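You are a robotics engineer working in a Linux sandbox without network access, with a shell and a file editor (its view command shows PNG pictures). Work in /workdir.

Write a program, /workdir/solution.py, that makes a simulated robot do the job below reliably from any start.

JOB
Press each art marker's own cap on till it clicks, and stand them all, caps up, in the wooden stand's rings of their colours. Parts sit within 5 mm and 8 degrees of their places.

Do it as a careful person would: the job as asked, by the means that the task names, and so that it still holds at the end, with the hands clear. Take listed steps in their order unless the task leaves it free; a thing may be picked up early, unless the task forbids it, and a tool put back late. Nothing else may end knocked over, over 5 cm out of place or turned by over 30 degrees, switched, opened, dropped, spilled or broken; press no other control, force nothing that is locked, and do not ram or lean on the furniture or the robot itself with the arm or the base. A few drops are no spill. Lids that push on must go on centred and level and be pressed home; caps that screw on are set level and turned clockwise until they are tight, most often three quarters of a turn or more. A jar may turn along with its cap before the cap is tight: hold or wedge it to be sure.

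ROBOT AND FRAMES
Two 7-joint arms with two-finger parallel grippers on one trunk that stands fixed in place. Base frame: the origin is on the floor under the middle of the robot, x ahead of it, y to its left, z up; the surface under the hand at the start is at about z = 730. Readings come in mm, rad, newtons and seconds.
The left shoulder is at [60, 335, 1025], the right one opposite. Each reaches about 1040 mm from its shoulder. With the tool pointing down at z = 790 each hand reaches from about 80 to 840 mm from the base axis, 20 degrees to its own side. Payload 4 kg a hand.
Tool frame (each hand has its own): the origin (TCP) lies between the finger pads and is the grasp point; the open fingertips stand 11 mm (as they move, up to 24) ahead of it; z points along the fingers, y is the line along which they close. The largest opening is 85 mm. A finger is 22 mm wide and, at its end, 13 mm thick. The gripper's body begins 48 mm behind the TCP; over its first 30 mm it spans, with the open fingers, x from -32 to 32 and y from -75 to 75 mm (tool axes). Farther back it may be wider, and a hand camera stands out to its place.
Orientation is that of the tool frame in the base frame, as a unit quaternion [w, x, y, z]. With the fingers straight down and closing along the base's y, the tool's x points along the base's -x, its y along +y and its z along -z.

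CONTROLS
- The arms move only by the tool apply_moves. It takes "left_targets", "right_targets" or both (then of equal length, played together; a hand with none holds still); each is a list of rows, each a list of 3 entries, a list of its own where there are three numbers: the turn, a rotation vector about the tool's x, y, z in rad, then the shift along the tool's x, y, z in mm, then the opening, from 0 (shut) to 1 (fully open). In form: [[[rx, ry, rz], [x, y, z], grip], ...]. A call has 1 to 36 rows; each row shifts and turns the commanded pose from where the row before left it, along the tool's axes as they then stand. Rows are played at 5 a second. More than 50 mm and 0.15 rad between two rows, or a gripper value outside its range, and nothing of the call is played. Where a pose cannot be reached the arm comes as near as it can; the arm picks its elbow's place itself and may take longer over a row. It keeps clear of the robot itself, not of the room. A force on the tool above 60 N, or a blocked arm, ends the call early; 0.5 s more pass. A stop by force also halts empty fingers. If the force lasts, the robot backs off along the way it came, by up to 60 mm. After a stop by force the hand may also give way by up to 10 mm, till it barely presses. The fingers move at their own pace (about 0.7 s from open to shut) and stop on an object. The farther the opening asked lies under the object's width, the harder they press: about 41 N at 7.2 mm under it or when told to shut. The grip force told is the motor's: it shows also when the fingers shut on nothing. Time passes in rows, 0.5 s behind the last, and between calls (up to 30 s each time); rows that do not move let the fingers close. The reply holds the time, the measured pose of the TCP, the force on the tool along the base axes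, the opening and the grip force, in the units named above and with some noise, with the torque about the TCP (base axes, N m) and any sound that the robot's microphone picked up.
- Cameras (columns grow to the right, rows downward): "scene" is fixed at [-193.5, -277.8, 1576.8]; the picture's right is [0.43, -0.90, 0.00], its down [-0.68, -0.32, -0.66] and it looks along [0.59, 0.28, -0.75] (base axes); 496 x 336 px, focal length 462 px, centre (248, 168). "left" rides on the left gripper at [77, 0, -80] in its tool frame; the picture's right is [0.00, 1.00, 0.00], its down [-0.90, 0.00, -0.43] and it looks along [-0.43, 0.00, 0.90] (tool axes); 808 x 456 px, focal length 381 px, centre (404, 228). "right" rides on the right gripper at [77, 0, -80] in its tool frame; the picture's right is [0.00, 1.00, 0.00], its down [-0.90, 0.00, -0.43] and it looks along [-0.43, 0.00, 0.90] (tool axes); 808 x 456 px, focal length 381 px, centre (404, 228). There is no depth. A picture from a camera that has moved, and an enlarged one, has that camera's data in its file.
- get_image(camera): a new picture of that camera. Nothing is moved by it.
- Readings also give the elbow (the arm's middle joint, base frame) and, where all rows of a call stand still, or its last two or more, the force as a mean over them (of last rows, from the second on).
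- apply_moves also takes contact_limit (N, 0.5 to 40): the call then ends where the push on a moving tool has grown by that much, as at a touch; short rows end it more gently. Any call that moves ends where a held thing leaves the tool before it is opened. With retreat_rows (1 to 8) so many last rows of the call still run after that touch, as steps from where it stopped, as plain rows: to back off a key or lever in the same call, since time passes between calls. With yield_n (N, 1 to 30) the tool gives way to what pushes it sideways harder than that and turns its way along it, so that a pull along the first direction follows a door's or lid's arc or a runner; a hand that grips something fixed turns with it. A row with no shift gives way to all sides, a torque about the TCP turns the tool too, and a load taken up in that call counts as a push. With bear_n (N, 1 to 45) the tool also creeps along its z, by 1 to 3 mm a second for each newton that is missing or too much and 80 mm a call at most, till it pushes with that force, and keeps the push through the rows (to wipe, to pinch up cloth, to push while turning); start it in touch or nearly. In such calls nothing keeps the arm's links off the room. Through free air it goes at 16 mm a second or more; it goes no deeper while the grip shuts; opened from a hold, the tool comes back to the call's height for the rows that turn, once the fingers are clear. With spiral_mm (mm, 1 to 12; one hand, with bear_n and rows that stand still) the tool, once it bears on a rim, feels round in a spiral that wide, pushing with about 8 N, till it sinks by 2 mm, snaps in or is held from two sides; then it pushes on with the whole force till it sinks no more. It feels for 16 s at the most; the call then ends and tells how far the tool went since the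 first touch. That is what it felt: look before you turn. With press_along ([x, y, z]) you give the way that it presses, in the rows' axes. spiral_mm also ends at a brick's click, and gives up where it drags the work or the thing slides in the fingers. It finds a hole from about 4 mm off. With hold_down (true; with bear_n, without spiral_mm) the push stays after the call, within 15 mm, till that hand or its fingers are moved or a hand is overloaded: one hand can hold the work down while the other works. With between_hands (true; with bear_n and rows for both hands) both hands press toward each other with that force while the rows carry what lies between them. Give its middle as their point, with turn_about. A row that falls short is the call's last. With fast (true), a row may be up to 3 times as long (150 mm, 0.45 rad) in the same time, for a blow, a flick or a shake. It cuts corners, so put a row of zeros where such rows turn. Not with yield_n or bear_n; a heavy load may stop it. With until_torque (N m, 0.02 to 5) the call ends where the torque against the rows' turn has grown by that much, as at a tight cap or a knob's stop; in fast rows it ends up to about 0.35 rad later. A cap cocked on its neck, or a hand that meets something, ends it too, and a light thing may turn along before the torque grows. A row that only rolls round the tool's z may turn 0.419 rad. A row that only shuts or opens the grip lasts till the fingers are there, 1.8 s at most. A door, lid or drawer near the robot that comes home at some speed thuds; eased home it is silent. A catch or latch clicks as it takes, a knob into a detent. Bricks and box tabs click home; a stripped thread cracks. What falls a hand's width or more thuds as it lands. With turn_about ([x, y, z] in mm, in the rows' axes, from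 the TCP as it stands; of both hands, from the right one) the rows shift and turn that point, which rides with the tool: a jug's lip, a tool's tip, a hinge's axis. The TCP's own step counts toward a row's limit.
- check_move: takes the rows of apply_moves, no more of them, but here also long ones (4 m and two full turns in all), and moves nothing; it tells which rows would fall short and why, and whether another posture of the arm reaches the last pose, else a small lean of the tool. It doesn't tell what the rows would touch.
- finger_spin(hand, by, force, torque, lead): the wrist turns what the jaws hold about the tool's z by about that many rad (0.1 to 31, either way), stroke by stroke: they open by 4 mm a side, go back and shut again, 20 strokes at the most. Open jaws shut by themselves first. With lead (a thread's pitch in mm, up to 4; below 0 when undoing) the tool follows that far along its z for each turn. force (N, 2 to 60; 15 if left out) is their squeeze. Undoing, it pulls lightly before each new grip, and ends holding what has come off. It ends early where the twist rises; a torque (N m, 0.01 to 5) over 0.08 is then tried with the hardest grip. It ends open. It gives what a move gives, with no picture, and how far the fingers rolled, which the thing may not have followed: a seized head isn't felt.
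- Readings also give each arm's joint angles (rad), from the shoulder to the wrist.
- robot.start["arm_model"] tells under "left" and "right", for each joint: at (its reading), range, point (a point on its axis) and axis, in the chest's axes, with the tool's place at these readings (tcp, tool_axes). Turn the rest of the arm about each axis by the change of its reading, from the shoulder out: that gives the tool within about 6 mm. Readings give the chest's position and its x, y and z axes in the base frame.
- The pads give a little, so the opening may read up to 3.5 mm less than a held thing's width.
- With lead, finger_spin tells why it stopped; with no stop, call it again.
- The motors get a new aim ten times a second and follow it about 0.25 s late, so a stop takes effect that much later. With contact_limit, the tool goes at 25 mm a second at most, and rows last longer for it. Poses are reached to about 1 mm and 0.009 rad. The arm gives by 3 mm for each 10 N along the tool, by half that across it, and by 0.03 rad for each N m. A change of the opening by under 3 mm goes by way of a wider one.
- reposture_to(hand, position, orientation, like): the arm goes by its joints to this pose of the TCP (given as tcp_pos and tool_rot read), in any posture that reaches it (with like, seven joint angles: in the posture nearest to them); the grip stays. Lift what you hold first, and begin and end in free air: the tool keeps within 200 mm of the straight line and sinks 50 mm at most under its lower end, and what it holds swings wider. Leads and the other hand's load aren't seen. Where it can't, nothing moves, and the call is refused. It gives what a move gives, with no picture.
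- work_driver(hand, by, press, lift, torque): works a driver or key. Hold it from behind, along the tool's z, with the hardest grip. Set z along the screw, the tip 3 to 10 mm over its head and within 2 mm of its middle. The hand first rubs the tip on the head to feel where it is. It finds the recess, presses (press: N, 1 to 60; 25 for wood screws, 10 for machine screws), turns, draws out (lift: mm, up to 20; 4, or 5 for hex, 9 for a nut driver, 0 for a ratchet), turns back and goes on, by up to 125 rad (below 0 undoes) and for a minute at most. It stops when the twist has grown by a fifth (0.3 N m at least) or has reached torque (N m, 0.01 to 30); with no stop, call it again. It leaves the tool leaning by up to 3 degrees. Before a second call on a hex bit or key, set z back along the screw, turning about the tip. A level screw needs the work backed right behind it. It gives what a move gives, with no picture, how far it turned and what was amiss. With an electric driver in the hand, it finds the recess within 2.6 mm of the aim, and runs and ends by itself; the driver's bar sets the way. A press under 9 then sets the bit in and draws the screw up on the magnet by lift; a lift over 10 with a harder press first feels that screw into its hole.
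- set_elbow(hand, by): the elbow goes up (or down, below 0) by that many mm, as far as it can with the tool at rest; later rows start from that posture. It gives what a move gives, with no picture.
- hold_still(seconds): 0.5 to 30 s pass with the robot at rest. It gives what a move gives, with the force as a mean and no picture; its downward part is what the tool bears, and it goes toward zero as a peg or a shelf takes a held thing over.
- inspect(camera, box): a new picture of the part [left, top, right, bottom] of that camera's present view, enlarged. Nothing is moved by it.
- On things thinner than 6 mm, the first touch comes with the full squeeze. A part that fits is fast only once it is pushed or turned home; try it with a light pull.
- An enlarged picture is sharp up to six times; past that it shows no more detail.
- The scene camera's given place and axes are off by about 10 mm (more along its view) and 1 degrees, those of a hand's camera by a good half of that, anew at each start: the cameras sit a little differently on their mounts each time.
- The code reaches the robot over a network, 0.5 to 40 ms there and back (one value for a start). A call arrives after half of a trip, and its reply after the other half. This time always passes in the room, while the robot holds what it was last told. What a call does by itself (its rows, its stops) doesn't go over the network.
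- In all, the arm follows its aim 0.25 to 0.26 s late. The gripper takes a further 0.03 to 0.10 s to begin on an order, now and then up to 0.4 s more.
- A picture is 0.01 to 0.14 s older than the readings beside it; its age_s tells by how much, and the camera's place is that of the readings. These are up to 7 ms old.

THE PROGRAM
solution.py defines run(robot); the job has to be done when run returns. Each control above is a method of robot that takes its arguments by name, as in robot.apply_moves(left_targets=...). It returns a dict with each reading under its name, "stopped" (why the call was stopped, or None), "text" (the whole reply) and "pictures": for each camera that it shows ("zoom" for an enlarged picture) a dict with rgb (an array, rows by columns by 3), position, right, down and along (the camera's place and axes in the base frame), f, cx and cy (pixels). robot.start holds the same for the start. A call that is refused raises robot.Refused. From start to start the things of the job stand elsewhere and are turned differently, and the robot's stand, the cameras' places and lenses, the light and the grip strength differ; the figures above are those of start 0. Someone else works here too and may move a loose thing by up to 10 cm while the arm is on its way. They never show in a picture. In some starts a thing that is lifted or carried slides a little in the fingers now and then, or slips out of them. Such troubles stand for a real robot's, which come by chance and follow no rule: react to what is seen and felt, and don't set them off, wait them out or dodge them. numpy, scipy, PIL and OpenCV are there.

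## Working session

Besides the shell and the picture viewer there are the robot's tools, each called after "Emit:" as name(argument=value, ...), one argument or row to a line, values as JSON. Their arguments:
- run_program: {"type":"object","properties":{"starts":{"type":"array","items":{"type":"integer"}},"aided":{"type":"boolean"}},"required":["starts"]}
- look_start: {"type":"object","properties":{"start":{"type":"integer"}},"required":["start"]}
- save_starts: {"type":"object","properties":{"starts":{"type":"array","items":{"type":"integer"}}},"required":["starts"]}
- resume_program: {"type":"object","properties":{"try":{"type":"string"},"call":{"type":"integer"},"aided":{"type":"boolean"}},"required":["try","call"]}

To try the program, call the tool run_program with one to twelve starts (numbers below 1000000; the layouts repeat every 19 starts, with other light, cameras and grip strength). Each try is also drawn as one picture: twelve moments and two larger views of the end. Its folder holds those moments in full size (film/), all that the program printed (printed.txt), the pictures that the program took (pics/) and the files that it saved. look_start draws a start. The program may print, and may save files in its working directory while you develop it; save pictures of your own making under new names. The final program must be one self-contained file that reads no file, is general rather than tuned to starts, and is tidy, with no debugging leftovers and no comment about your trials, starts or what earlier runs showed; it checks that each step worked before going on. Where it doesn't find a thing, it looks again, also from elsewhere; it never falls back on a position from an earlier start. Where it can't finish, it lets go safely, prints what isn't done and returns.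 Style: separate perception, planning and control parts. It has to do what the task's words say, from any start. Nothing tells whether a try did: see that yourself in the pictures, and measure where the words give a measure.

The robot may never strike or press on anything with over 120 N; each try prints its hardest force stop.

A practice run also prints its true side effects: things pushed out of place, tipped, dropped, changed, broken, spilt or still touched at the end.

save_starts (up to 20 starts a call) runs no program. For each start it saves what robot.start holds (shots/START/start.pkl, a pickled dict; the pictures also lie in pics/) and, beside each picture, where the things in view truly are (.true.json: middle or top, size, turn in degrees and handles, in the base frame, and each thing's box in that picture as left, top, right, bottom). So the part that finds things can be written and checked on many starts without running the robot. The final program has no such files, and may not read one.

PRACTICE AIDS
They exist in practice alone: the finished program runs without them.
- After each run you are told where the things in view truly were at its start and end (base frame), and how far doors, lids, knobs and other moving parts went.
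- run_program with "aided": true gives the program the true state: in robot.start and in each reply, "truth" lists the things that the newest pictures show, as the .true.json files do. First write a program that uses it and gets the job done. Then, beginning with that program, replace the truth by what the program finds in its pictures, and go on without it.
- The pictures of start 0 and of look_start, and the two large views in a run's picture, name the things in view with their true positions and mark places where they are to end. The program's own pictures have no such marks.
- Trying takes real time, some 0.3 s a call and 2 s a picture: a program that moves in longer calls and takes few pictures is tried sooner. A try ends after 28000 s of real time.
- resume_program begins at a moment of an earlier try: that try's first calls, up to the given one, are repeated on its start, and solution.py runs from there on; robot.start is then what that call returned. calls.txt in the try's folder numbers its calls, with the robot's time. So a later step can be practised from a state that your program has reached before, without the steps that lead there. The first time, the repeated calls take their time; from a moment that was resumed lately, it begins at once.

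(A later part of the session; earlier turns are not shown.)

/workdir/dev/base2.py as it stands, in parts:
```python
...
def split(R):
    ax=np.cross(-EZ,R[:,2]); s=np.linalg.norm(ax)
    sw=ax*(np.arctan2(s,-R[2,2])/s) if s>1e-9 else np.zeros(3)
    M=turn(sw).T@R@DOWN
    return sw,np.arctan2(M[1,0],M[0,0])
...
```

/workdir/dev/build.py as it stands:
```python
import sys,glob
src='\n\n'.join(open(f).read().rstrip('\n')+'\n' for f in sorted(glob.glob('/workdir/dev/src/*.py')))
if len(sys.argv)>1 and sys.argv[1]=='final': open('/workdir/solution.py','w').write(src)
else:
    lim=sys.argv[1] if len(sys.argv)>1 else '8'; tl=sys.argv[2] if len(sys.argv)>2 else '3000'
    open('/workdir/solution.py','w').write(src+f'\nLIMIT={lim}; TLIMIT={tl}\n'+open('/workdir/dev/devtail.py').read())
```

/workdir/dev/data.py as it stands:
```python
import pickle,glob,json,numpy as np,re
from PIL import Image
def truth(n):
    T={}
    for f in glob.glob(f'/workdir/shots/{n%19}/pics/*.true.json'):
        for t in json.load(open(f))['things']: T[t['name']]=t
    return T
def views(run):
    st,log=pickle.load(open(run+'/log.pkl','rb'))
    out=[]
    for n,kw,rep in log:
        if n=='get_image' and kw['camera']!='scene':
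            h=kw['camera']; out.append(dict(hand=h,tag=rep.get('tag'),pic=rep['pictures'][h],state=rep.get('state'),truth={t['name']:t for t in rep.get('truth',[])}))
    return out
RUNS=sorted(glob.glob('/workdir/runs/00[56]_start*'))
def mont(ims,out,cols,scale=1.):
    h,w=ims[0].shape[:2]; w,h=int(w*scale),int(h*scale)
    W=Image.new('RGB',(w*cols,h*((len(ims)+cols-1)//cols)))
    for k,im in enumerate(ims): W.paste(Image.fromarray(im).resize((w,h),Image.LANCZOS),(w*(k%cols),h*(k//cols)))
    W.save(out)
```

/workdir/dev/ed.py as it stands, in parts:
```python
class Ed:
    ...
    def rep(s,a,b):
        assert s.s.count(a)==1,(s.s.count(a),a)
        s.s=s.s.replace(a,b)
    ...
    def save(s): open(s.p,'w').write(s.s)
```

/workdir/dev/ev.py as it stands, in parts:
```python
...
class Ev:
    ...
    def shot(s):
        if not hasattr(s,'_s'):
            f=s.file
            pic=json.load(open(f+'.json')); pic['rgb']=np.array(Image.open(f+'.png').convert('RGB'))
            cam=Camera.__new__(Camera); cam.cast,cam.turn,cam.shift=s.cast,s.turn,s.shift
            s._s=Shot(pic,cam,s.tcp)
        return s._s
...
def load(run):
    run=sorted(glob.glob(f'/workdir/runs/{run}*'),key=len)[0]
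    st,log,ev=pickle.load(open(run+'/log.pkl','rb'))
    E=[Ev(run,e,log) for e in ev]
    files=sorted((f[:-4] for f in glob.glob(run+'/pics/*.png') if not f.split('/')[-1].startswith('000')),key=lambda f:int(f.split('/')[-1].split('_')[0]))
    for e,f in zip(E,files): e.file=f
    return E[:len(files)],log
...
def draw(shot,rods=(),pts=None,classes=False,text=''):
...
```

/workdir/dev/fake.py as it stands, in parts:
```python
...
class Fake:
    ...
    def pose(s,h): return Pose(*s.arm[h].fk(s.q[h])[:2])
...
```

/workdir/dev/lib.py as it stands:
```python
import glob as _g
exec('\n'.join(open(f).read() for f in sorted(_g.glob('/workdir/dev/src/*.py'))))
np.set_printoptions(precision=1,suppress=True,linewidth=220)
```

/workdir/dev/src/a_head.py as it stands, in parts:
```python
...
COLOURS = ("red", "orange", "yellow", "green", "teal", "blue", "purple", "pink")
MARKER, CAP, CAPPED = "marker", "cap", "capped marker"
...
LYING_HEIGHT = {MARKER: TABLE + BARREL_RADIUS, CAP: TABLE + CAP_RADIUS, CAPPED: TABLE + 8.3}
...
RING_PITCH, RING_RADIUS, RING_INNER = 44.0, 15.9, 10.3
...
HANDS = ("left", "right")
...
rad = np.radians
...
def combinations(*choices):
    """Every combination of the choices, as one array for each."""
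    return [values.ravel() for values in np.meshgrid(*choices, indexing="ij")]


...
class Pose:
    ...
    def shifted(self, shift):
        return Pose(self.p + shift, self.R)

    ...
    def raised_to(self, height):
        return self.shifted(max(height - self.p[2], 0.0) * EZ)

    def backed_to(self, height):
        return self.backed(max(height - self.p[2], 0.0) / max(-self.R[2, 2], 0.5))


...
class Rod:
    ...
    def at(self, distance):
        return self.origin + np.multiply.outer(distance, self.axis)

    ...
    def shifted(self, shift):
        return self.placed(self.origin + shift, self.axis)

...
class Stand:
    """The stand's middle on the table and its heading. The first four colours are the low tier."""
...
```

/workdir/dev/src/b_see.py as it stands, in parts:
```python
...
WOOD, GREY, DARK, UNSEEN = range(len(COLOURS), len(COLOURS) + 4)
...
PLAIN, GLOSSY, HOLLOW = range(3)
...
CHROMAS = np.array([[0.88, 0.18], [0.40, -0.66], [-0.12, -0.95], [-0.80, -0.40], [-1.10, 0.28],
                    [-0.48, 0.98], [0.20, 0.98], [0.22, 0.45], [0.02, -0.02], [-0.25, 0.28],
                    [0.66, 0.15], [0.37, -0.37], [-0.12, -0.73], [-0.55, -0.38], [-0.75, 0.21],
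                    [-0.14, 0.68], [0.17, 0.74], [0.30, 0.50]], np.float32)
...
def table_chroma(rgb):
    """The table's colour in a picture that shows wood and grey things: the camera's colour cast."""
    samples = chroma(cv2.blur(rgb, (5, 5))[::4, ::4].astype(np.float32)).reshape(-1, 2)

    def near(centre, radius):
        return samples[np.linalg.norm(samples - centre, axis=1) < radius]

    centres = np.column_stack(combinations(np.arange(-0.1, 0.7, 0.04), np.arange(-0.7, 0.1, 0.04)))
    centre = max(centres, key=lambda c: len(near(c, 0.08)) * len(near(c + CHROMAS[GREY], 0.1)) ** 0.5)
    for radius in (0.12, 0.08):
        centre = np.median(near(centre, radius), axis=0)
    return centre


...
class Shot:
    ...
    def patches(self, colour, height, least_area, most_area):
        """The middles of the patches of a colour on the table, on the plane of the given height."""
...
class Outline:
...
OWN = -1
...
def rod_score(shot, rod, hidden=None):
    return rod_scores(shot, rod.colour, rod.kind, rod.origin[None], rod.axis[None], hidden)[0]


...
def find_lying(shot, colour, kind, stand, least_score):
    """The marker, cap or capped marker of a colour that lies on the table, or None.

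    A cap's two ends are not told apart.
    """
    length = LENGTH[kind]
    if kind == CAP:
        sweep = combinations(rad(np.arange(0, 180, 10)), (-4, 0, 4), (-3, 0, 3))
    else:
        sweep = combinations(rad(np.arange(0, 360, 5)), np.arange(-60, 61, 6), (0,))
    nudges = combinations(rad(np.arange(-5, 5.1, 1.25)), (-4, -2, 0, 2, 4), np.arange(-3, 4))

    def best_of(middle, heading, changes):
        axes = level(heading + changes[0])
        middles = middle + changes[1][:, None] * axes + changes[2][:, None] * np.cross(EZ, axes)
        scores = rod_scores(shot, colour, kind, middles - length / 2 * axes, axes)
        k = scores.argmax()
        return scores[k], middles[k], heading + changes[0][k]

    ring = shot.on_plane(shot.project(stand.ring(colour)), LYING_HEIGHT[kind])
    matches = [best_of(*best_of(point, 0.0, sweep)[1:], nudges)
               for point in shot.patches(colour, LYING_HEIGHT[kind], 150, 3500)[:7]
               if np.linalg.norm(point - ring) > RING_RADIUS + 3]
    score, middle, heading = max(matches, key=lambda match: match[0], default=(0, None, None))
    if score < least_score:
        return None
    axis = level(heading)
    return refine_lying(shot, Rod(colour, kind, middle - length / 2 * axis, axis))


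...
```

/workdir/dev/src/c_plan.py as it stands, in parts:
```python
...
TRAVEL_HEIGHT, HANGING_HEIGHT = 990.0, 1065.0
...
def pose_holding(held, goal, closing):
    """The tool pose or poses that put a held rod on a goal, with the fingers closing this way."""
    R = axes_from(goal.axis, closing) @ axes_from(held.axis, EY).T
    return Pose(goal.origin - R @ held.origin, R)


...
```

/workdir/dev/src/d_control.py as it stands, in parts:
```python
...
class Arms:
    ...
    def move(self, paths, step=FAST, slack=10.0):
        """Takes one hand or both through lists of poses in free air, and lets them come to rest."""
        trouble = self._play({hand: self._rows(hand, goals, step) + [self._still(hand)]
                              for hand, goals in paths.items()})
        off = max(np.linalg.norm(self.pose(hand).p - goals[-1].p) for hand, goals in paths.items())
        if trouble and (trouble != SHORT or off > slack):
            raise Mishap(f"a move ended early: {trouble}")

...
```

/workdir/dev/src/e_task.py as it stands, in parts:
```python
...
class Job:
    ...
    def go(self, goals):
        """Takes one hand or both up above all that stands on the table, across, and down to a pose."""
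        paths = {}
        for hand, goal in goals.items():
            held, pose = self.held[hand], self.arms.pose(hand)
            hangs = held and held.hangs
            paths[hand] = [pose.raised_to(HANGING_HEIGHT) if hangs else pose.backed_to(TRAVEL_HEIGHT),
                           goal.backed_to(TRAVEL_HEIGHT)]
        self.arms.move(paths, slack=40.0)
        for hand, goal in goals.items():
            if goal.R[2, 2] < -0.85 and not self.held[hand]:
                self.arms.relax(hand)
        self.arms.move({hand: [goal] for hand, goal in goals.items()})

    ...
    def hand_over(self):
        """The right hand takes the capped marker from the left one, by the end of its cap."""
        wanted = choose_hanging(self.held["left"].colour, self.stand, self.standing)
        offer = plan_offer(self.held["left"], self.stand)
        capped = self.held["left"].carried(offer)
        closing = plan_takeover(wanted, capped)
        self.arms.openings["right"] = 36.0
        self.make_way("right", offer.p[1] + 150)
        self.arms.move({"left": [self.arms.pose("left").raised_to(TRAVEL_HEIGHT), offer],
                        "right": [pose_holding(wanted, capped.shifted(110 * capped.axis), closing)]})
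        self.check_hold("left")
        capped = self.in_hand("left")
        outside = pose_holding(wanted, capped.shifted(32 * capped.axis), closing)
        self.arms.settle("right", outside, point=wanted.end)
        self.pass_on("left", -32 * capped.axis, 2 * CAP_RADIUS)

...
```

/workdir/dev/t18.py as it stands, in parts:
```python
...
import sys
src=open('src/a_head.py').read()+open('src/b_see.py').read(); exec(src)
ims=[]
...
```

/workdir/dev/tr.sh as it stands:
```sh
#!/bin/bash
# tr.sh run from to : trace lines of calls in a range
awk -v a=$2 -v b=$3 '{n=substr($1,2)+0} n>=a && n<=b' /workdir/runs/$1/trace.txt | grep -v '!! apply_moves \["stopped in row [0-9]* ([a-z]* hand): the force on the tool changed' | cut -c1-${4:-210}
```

```bash
cd /workdir/dev; ./tr.sh 013_start23 225 410 160 | head -80; cat > t27.py <<'E'
import sys
from ev import *
E,log=load('013_start23')
for e in E:
    if 228<=e.call<=410: print(e.call,e.hand,e.where[-3:],np.round(e.tcp), e.lying.get(('green','marker')) and np.round(e.lying[('green','marker')][0]))
E
python t27.py
```

```text
[230]    lying green marker NOT SEEN
[231] MISHAP fetch the marker was no longer in its place
[231] > fetch green marker t=391 sw 37 28
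[234] > search green marker t=394 sw 38 28
[240] > search green marker t=400 sw 36 28
[246] > search green marker t=406 sw 35 28
[252] > search green marker t=412 sw 35 28
[274] > search green marker t=435 sw 33 35
[294] MISHAP fetch the marker was not seen from close by
[294] > fetch green marker t=455 sw 45 36
[297] > search green marker t=459 sw 39 36
[319] > search green marker t=482 sw 35 35
[342] > search green marker t=506 sw 40 37
[364] > search green marker t=530 sw 35 36
[370] > search green marker t=536 sw 35 36
[389] MISHAP fetch the marker was not seen from close by
[389] > fetch green marker t=555 sw 40 36
[392] > search green marker t=559 sw 33 37
[398] > search green marker t=565 sw 33 37
[405] > search green marker t=573 sw 35 37
230 left ['fetch', 'pick_up', 'grip'] [354. 333. 779.] [281. 336. 738.]
234 left ['fetch', 'pick_up', 'approach'] [374. 332. 885.] [281. 336. 738.]
237 left ['approach', 'search', 'view'] [ 385.  333. 1012.] None
240 left ['fetch', 'pick_up', 'approach'] [331. 374. 880.] [241. 380. 738.]
243 left ['approach', 'search', 'view'] [ 345.  375. 1013.] None
246 left ['fetch', 'pick_up', 'approach'] [334. 372. 885.] [241. 379. 738.]
249 left ['approach', 'search', 'view'] [ 345.  375. 1012.] None
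252 left ['fetch', 'pick_up', 'approach'] [331. 376. 884.] [241. 379. 738.]
255 left ['approach', 'search', 'view'] [ 346.  375. 1012.] None
260 left ['approach', 'search', 'view'] [ 347.  243. 1013.] None
263 left ['approach', 'search', 'view'] [ 548.  244. 1012.] None
268 right ['approach', 'search', 'view'] [ 349.   13. 1012.] None
271 right ['approach', 'search', 'view'] [ 548.   14. 1013.] None
274 left ['fetch', 'pick_up', 'approach'] [330. 376. 883.] [241. 379. 738.]
277 left ['approach', 'search', 'view'] [ 344.  374. 1012.] None
283 left ['approach', 'search', 'view'] [ 347.  244. 1013.] None
286 left ['approach', 'search', 'view'] [ 547.  246. 1014.] None
291 right ['approach', 'search', 'view'] [ 349.   15. 1012.] None
294 right ['approach', 'search', 'view'] [ 548.   14. 1013.] None
297 left ['fetch', 'pick_up', 'approach'] [333. 375. 882.] [240. 379. 738.]
300 left ['approach', 'search', 'view'] [ 344.  375. 1013.] None
305 left ['approach', 'search', 'view'] [ 348.  244. 1013.] None
308 left ['approach', 'search', 'view'] [ 548.  245. 1013.] None
313 right ['approach', 'search', 'view'] [ 348.   13. 1013.] None
316 right ['approach', 'search', 'view'] [ 547.   16. 1013.] None
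319 left ['fetch', 'pick_up', 'approach'] [335. 374. 885.] [241. 380. 738.]
322 left ['approach', 'search', 'view'] [ 345.  374. 1013.] None
328 left ['approach', 'search', 'view'] [ 347.  243. 1012.] None
331 left ['approach', 'search', 'view'] [ 547.  244. 1014.] None
336 right ['approach', 'search', 'view'] [ 348.   15. 1013.] None
339 right ['approach', 'search', 'view'] [ 548.   15. 1013.] None
342 left ['fetch', 'pick_up', 'approach'] [332. 372. 884.] [240. 380. 738.]
345 left ['approach', 'search', 'view'] [ 346.  376. 1013.] None
350 left ['approach', 'search', 'view'] [ 348.  244. 1012.] None
353 left ['approach', 'search', 'view'] [ 546.  245. 1013.] None
358 right ['approach', 'search', 'view'] [ 349.   14. 1013.] None
361 right ['approach', 'search', 'view'] [ 548.   14. 1013.] None
364 left ['fetch', 'pick_up', 'approach'] [328. 373. 883.] [241. 380. 738.]
367 left ['approach', 'search', 'view'] [ 344.  376. 1013.] None
370 left ['fetch', 'pick_up', 'approach'] [334. 374. 883.] [241. 378. 738.]
373 left ['approach', 'search', 'view'] [ 344.  374. 1013.] None
378 left ['approach', 'search', 'view'] [ 349.  244. 1013.] None
381 left ['approach', 'search', 'view'] [ 548.  244. 1013.] None
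386 right ['approach', 'search', 'view'] [ 349.   13. 1012.] None
389 right ['approach', 'search', 'view'] [ 548.   14. 1012.] None
392 left ['fetch', 'pick_up', 'approach'] [333. 372. 880.] [241. 379. 738.]
395 left ['approach', 'search', 'view'] [ 345.  375. 1013.] None
398 left ['fetch', 'pick_up', 'approach'] [331. 373. 882.] [241. 378. 738.]
402 left ['approach', 'search', 'view'] [ 345.  374. 1013.] None
405 left ['fetch', 'pick_up', 'approach'] [330. 374. 883.] [241. 379. 738.]
408 left ['approach', 'search', 'view'] [ 347.  375. 1013.] None
```

```bash
cd /workdir/dev; cat > t27.py <<'E'
import sys
from ev import *
E,log=load('013_start23')
ims=[]
for e in E:
    if e.call in (234,237,240,255,271,392):
        st=Stand(*e.stand)
        r=find_lying(e.shot,'green',MARKER,st,0.0)
        sc=r and rod_score(e.shot,r)
        print(e.call,r and np.round(r.middle),sc, len(e.shot.patches('green',738,150,3500)))
        ims.append(draw(e.shot,[r],text=str(e.call)))
mont(ims,2)
E
python t27.py; grep -n "def mont" -A12 data.py
```

```text
234 [308. 375. 738.] 0.15 1
237 [308. 375. 738.] 1.0 2
240 [275. 377. 738.] 0.23544444444444446 1
255 [272. 377. 738.] 0.6 2
271 [308. 376. 738.] 0.9055555555555556 4
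392 [275. 377. 738.] 0.23544444444444446 1
16:def mont(ims,out,cols,scale=1.):
17-    h,w=ims[0].shape[:2]; w,h=int(w*scale),int(h*scale)
18-    W=Image.new('RGB',(w*cols,h*((len(ims)+cols-1)//cols)))
19-    for k,im in enumerate(ims): W.paste(Image.fromarray(im).resize((w,h),Image.LANCZOS),(w*(k%cols),h*(k//cols)))
20-    W.save(out)Traceback (most recent call last):
  File "/workdir/dev/t27.py", line 12, in <module>
    mont(ims,2)
    ~~~~^^^^^^^
TypeError: mont() missing 1 required positional argument: 'cols'
```

View /workdir/dev/m.png

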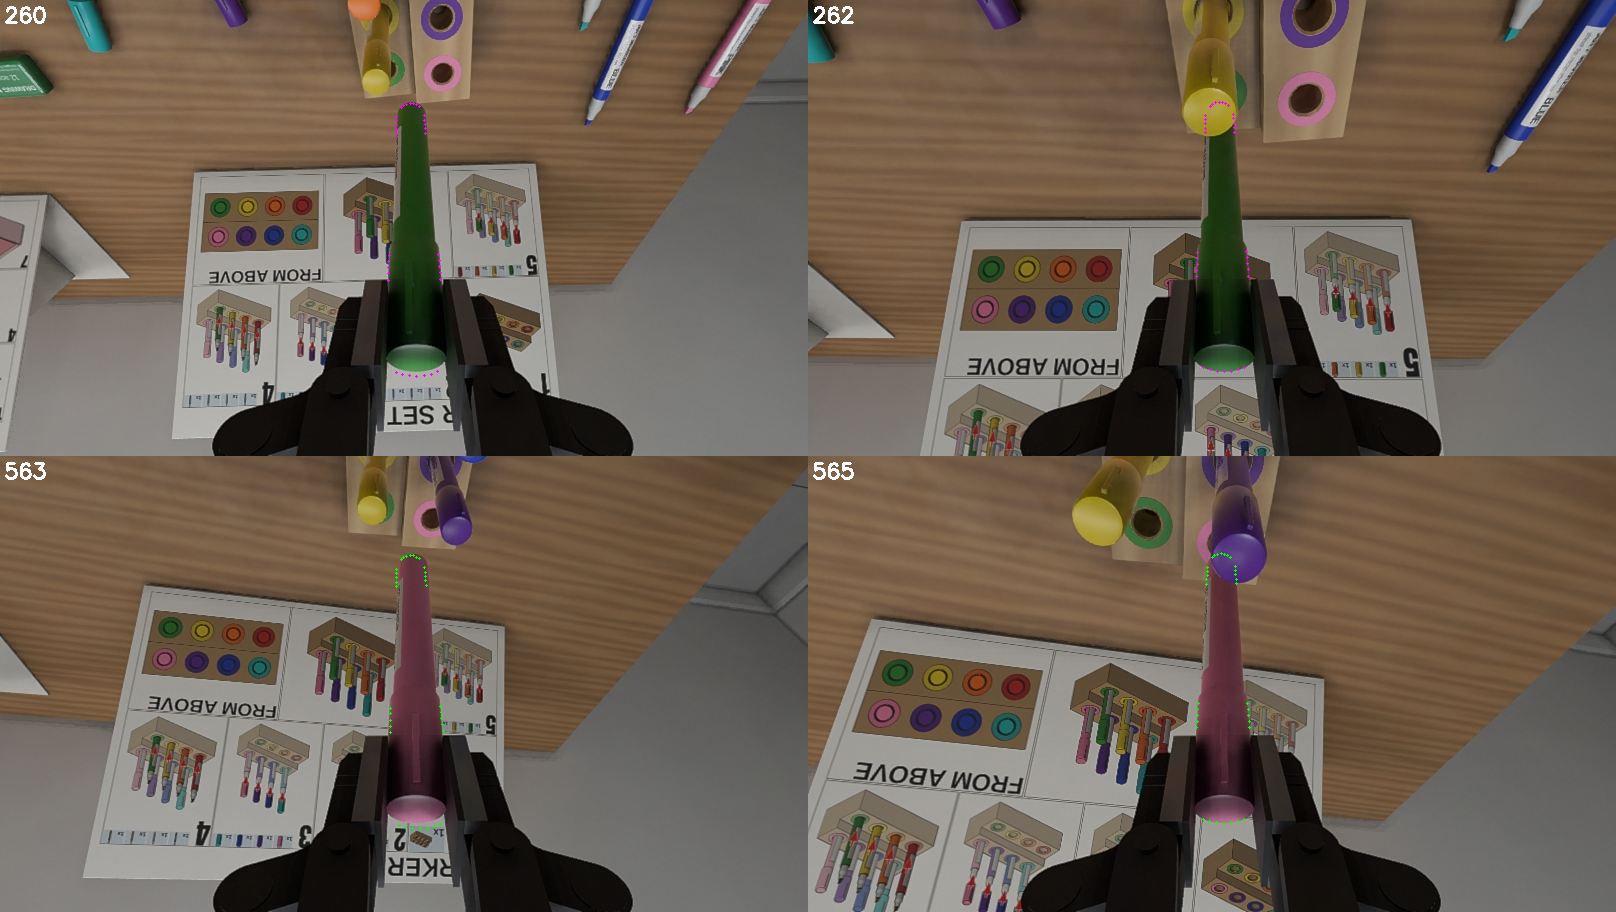

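```bash
cd /workdir/dev; sed -i "s/mont(ims,2)/mont(ims,'m.png',2)/" t27.py; python t27.py
```

```text
234 [308. 375. 738.] 0.15 1
237 [308. 375. 738.] 1.0 2
240 [275. 377. 738.] 0.23544444444444446 1
255 [272. 377. 738.] 0.6 2
271 [308. 376. 738.] 0.9055555555555556 4
392 [275. 377. 738.] 0.23544444444444446 1
```

View /workdir/dev/m.png

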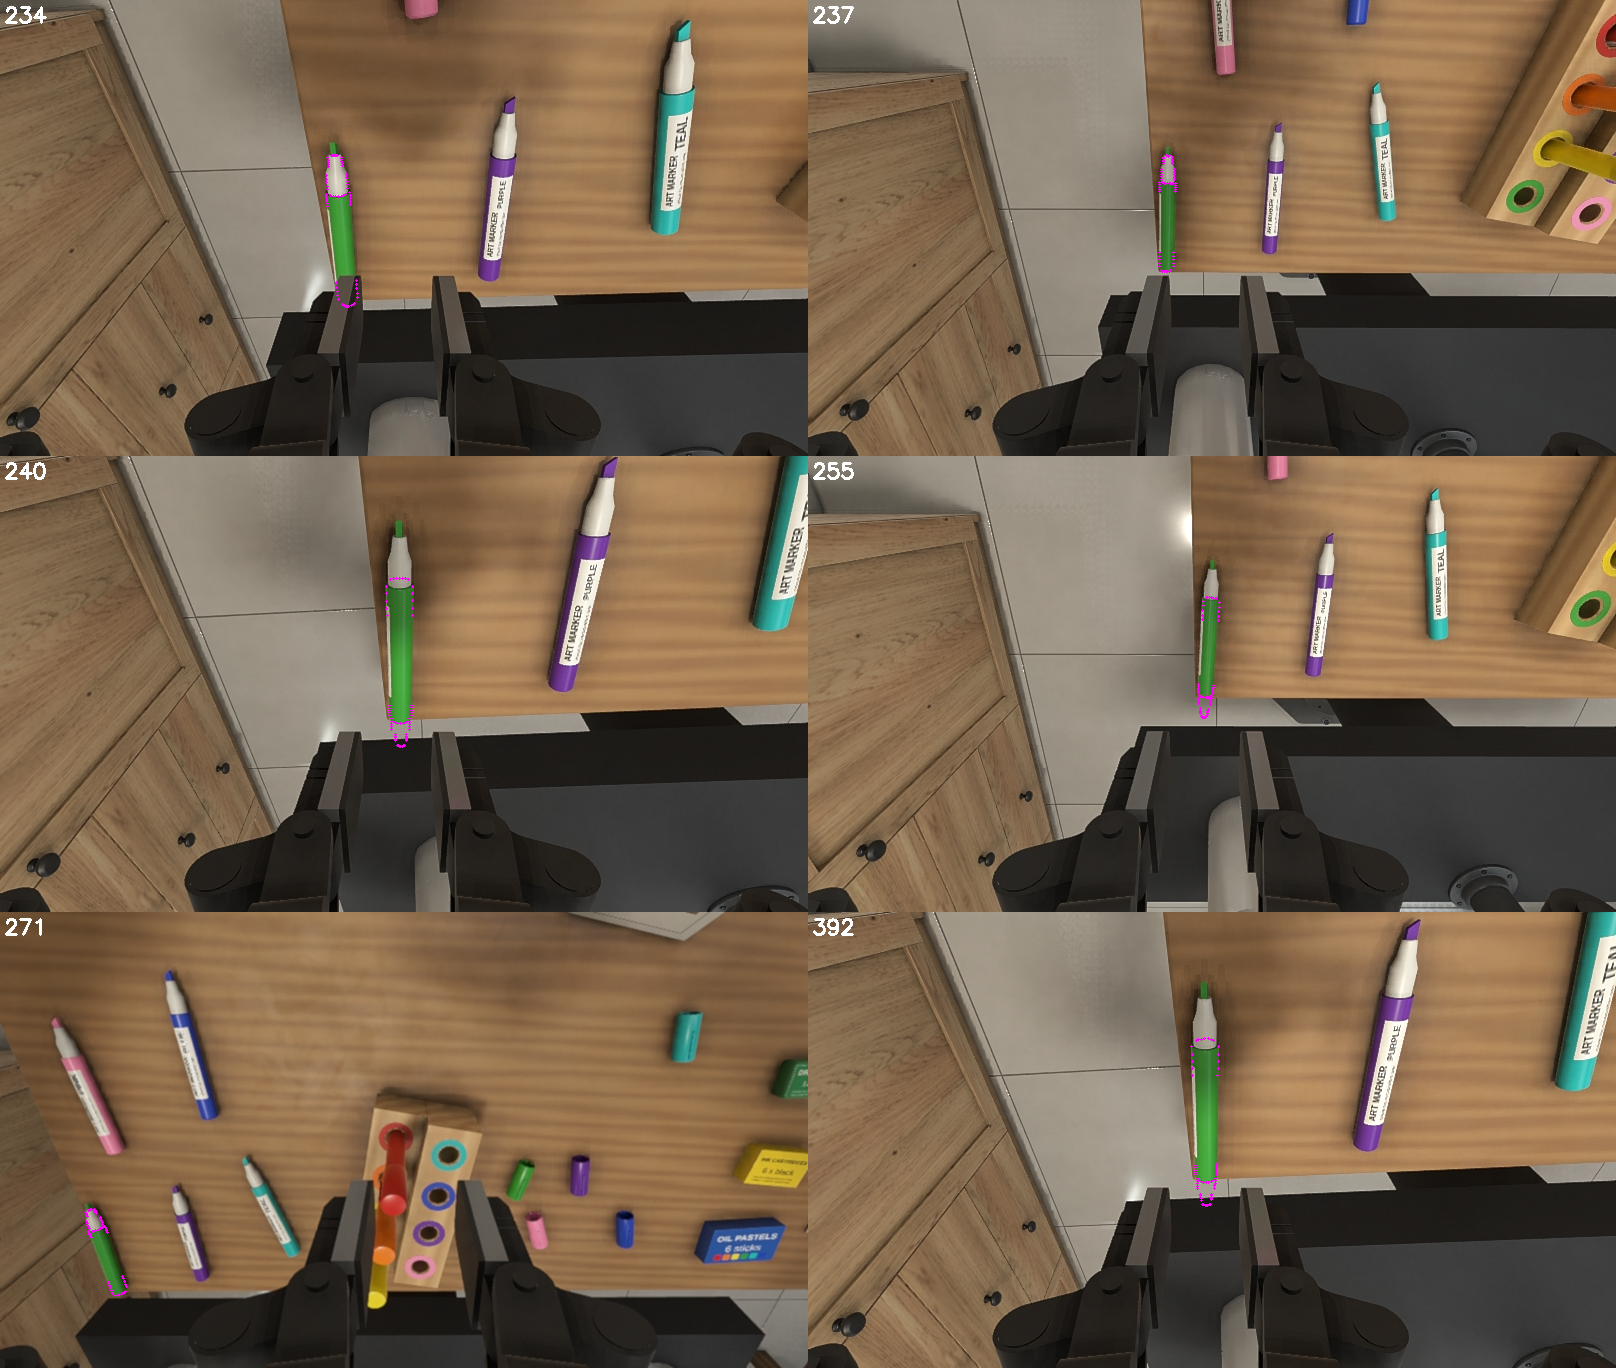

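```bash
cd /workdir/dev; cat ed.py; cp -r src src_ctx5; python - <<'E'
from ed import Ed
e=Ed('src/b_see.py')
e.rep('''    if kind == CAP:
        sweep = combinations(rad(np.arange(0, 180, 10)), (-4, 0, 4), (-3, 0, 3))
    else:
        sweep = combinations(rad(np.arange(0, 360, 5)), np.arange(-60, 61, 6), (0,))
''','''    if kind == CAP:
        sectors, sweep = [0], combinations(rad(np.arange(0, 180, 10)), (-4, 0, 4), (-3, 0, 3))
    else:
        sectors = rad([0, 90, 180, 270])
        sweep = combinations(rad(np.arange(0, 90, 5)), np.arange(-60, 61, 6), (-1.5, 1.5))
''')
e.rep('''    matches = [best_of(*best_of(point, 0.0, sweep)[1:], nudges)
               for point in shot.patches(colour, LYING_HEIGHT[kind], 150, 3500)[:7]
               if np.linalg.norm(point - ring) > RING_RADIUS + 3]
''','''    matches = [best_of(*best_of(point, sector, sweep)[1:], nudges)
               for point in shot.patches(colour, LYING_HEIGHT[kind], 150, 3500)[:7]
               if np.linalg.norm(point - ring) > RING_RADIUS + 3 for sector in sectors]
''')
e.save()
E
cat lib.py; time python t27.py; cat t24.py
```

```text
class Ed:
    def __init__(s,p): s.p='/workdir/dev/'+p; s.s=open(s.p).read()
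    def rep(s,a,b):
        assert s.s.count(a)==1,(s.s.count(a),a)
        s.s=s.s.replace(a,b)
    def between(s,a,b,new):
        i=s.s.index(a); j=s.s.index(b,i) if b else len(s.s); s.s=s.s[:i]+new+s.s[j:]
    def save(s): open(s.p,'w').write(s.s)
import glob as _g
exec('\n'.join(open(f).read() for f in sorted(_g.glob('/workdir/dev/src/*.py'))))
np.set_printoptions(precision=1,suppress=True,linewidth=220)
234 [308. 375. 738.] 0.15 1
237 [308. 375. 738.] 1.0 2
240 [308. 375. 738.] 1.0 1
255 [308. 375. 738.] 1.0 2
271 [308. 376. 738.] 0.9055555555555556 4
392 [308. 375. 738.] 1.0 1
"""false and missed finds in far views, with and without the on_table mask"""
from ev import *
import sys
tot=dict(n=0,ok0=0,ok1=0,bad0=0,bad1=0,st0=0,st1=0)
for run in sys.argv[1:]:
    E,log=load(run); known={}
    fin=[e for e in E if 'learn_camera' not in e.where and e.where[-1]!='survey']; cam={h:next(e for e in fin if e.hand==h) for h in HANDS}
    for e in E:
        if not(e.where[-1] in('survey','view')): continue
        e.turn,e.shift=cam[e.hand].turn,cam[e.hand].shift; s=e.shot; m=s.on_table; tot['n']+=1
        for v,mask in(('0',np.ones_like(m)),('1',m)):
            s.on_table=mask
            st=find_stand(s); t=e.truth.get('marker stand')
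            if st and t and np.hypot(st.x-t['centre'][0],st.y-t['centre'][1])<10: tot['st'+v]+=1
            elif st: print(run,e.call,v,'STAND',st)
            for c in COLOURS:
                if c in e.standing: continue
                for k in(CAP,MARKER,CAPPED):
                    r=find_lying(s,c,k)
                    if not r: continue
                    t=e.truth.get(c+' art marker'+(' cap' if k==CAP else ''))
                    if t and np.linalg.norm(r.middle-t['centre'])<14: tot['ok'+v]+=1
                    else:
                        tot['bad'+v]+=1
                        if v=='1': print(run,e.call,e.hand,c,k,r.middle,'%.2f'%rod_score(s,r),t and t['centre'],e.where[-2])
print(tot)
real	0m7.103s
user	0m6.482s
sys	0m0.406s
```

```bash
cd /workdir/dev; cat > t24.py <<'E'
"""false and missed finds against the truth"""
from ev import *
import sys,time
tot=dict(n=0,ok=0,bad=0,miss=0); T=0;N=0
for run in sys.argv[1:]:
    E,log=load(run)
    fin=[e for e in E if 'learn_camera' not in e.where and e.where[-1]!='survey']; cam={h:next(e for e in fin if e.hand==h) for h in HANDS}
    for e in E:
        if not(e.where[-1] in('survey','view','approach')) or not e.stand: continue
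        e.turn,e.shift=cam[e.hand].turn,cam[e.hand].shift; s=e.shot; tot['n']+=1
        for c in COLOURS:
            if c in e.standing or any(h and h[0]==c for h in e.held.values()): continue
            for k in(MARKER,CAPPED):
                t0=time.time(); r=find_lying(s,c,k,Stand(*e.stand),0.5); T+=time.time()-t0;N+=1
                if not r: continue
                t=e.truth.get(c+' art marker')
                if k==MARKER and t and np.linalg.norm(r.middle-t['centre'])<8: tot['ok']+=1
                else:
                    tot['bad']+=1
                    print(run,e.call,e.hand,c,k,r.middle,'%.2f'%rod_score(s,r),t and t['centre'],e.where[-1])
print(tot,T/N)
E
(python t24.py 012_start7 012_start11 012_start14 > o1 2>&1 &  python t24.py 012_start15 012_start9 012_start20 > o2 2>&1; wait); cat o1 o2
```

```text
{'n': 78, 'ok': 135, 'bad': 0, 'miss': 0} 0.2189652610317444
{'n': 74, 'ok': 145, 'bad': 0, 'miss': 0} 0.23174153974611464
```

```bash
cd /workdir/dev; python build.py final; cat > lint.py <<'E'
import ast,re,collections
s=open('/workdir/solution.py').read(); t=ast.parse(s)
words=collections.Counter(re.findall(r'[A-Za-z_]\w*',s))
names=set()
for n in ast.walk(t):
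    if isinstance(n,(ast.FunctionDef,ast.ClassDef)): names.add(n.name)
    if isinstance(n,ast.Name) and isinstance(n.ctx,ast.Store): names.add(n.id)
    if isinstance(n,ast.Attribute) and isinstance(n.ctx,ast.Store): names.add(n.attr)
    if isinstance(n,ast.alias): names.add((n.asname or n.name))
print('once:',[n for n in names if words[n]<2])
for f in ast.walk(t):
    if isinstance(f,ast.FunctionDef):
        st={n.id for n in ast.walk(f) if isinstance(n,ast.Name) and isinstance(n.ctx,ast.Store)}|{a.arg for a in f.args.args}
        ld={n.id for n in ast.walk(f) if isinstance(n,ast.Name) and isinstance(n.ctx,ast.Load)}
        u=st-ld-{'_','self'}
        if u: print('unused in',f.name,u)
for i,l in enumerate(s.split('\n'),1):
    if len(l)>100: print(i,len(l),l)
print(len(s.split('\n')),'lines')
E
python lint.py
```

```text
once: ['__getitem__']
217 102     centre = max(centres, key=lambda c: len(near(c, 0.08)) * len(near(c + CHROMAS[GREY], 0.1)) ** 0.5)
324 102             return (np.mean([np.roll(values, way * k, axis=1)[:, 6:-6] for k in (2, 3, 4, 5)], axis=0)
535 102             pieces.append((rod.at(np.linspace(first, last, 5)) + (radius + swell) * outward, rod.axis,
795 101     """Elbow and wrist, from the shoulder, with the elbow swung out so far from its highest place."""
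946 103     """The colour whose marker, once it stands, is least in the way of the things still to be taken."""
1021 101         gap = (np.linalg.norm(np.cross(coloured[:, :3] - eye, sight), axis=1) - coloured[:, 3]).min()
1062 101     """Whether a hanging marker is held far enough down its cap, and straight enough, to stand it."""
1072 101     """The right hand's easiest closing direction that keeps its camera off that of the left hand."""
1213 103         """Moves a hand to a pose, till a point that rides with the tool is just where it should be."""
1259 103         """Takes one hand or both up above all that stands on the table, across, and down to a pose."""
1264 102             paths[hand] = [pose.raised_to(HANGING_HEIGHT) if hangs else pose.backed_to(TRAVEL_HEIGHT),
1440 104         """Gets a thing into its hand with its front end toward the camera, or a step nearer to that."""
1539 101                         "right": [pose_holding(wanted, capped.shifted(110 * capped.axis), closing)]})
1593 101         """Lowers the marker by feel to the bottom of its hole, lifting it off the rim if need be."""
1706 lines
```

```bash
cd /workdir/dev; python - <<'E'
from ed import Ed
e=Ed('src/b_see.py')
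e.rep('''    centres = np.column_stack(combinations(np.arange(-0.1, 0.7, 0.04), np.arange(-0.7, 0.1, 0.04)))
    centre = max(centres, key=lambda c: len(near(c, 0.08)) * len(near(c + CHROMAS[GREY], 0.1)) ** 0.5)
''','''    def support(centre):
        return len(near(centre, 0.08)) * len(near(centre + CHROMAS[GREY], 0.1)) ** 0.5

    centres = np.column_stack(combinations(np.arange(-0.1, 0.7, 0.04), np.arange(-0.7, 0.1, 0.04)))
    centre = max(centres, key=support)
''')
e.rep('''            return (np.mean([np.roll(values, way * k, axis=1)[:, 6:-6] for k in (2, 3, 4, 5)], axis=0)
                    for way in (1, -1))
''','''            return (np.mean([np.roll(values, way * k, axis=1)[:, 6:-6] for k in range(2, 6)], 0)
                    for way in (1, -1))
''')
e.rep('''            pieces.append((rod.at(np.linspace(first, last, 5)) + (radius + swell) * outward, rod.axis,
                           outward, own if fill == OWN else fill, PLAIN))
''','''            points = rod.at(np.linspace(first, last, 5)) + (radius + swell) * outward
            pieces.append((points, rod.axis, outward, own if fill == OWN else fill, PLAIN))
''')
e.save()
e=Ed('src/c_plan.py')
e.rep("Elbow and wrist, from the shoulder, with the elbow swung out so far from its highest place.","Elbow and wrist, from the shoulder, with the elbow swung out so far from its top place.")
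e.rep("The colour whose marker, once it stands, is least in the way of the things still to be taken.","The colour whose marker, once it stands, is least in the way of what is still to be taken.")
e.rep('''        gap = (np.linalg.norm(np.cross(coloured[:, :3] - eye, sight), axis=1) - coloured[:, 3]).min()
        return (max(x + 0.05 * z, 0.0) + 3 * max(18.0 - gap, 0.0)
''','''        gaps = np.linalg.norm(np.cross(coloured[:, :3] - eye, sight), axis=1) - coloured[:, 3]
        return (max(x + 0.05 * z, 0.0) + 3 * max(18.0 - gaps.min(), 0.0)
''')
e.rep("Whether a hanging marker is held far enough down its cap, and straight enough, to stand it.","Whether a hanging marker is held far enough down its cap, and straight enough.")
e.rep("The right hand's easiest closing direction that keeps its camera off that of the left hand.","The right hand's easiest closing direction that keeps the two cameras apart.")
e.save()
e=Ed('src/d_control.py')
e.rep("Moves a hand to a pose, till a point that rides with the tool is just where it should be.","Moves a hand to a pose, till a point that rides with the tool is just in its place.")
e.save()
e=Ed('src/e_task.py')
e.rep("Takes one hand or both up above all that stands on the table, across, and down to a pose.","Takes one hand or both up above all that is on the table, across, and down to a pose.")
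e.rep('''            hangs = held and held.hangs
            paths[hand] = [pose.raised_to(HANGING_HEIGHT) if hangs else pose.backed_to(TRAVEL_HEIGHT),
                           goal.backed_to(TRAVEL_HEIGHT)]
''','''            hangs = held and held.hangs
            up = pose.raised_to(HANGING_HEIGHT) if hangs else pose.backed_to(TRAVEL_HEIGHT)
            paths[hand] = [up, goal.backed_to(TRAVEL_HEIGHT)]
''')
e.rep("Gets a thing into its hand with its front end toward the camera, or a step nearer to that.","Gets a thing into its hand, front end toward the camera, or a step nearer to that.")
e.rep('''        self.arms.move({"left": [self.arms.pose("left").raised_to(TRAVEL_HEIGHT), offer],
                        "right": [pose_holding(wanted, capped.shifted(110 * capped.axis), closing)]})
''','''        waiting = pose_holding(wanted, capped.shifted(110 * capped.axis), closing)
        self.arms.move({"left": [self.arms.pose("left").raised_to(TRAVEL_HEIGHT), offer],
                        "right": [waiting]})
''')
e.rep("Lowers the marker by feel to the bottom of its hole, lifting it off the rim if need be.","Lowers the marker by feel to the bottom of its hole; where it meets the rim, anew.")
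e.save()
E
python build.py final; python lint.py; timeout 500 python fake.py 3 2>&1 | tail -5; python build.py 8 2500
```

```text
once: ['__getitem__']
1710 lines
3 8 t640 rep 22 grl 24..35 grr 21..35 trr 26..69 lor 35..69
      self 7.14 hand_over pass_on [ 354. -150.  979.] [ 346. -211. 1025.]
```

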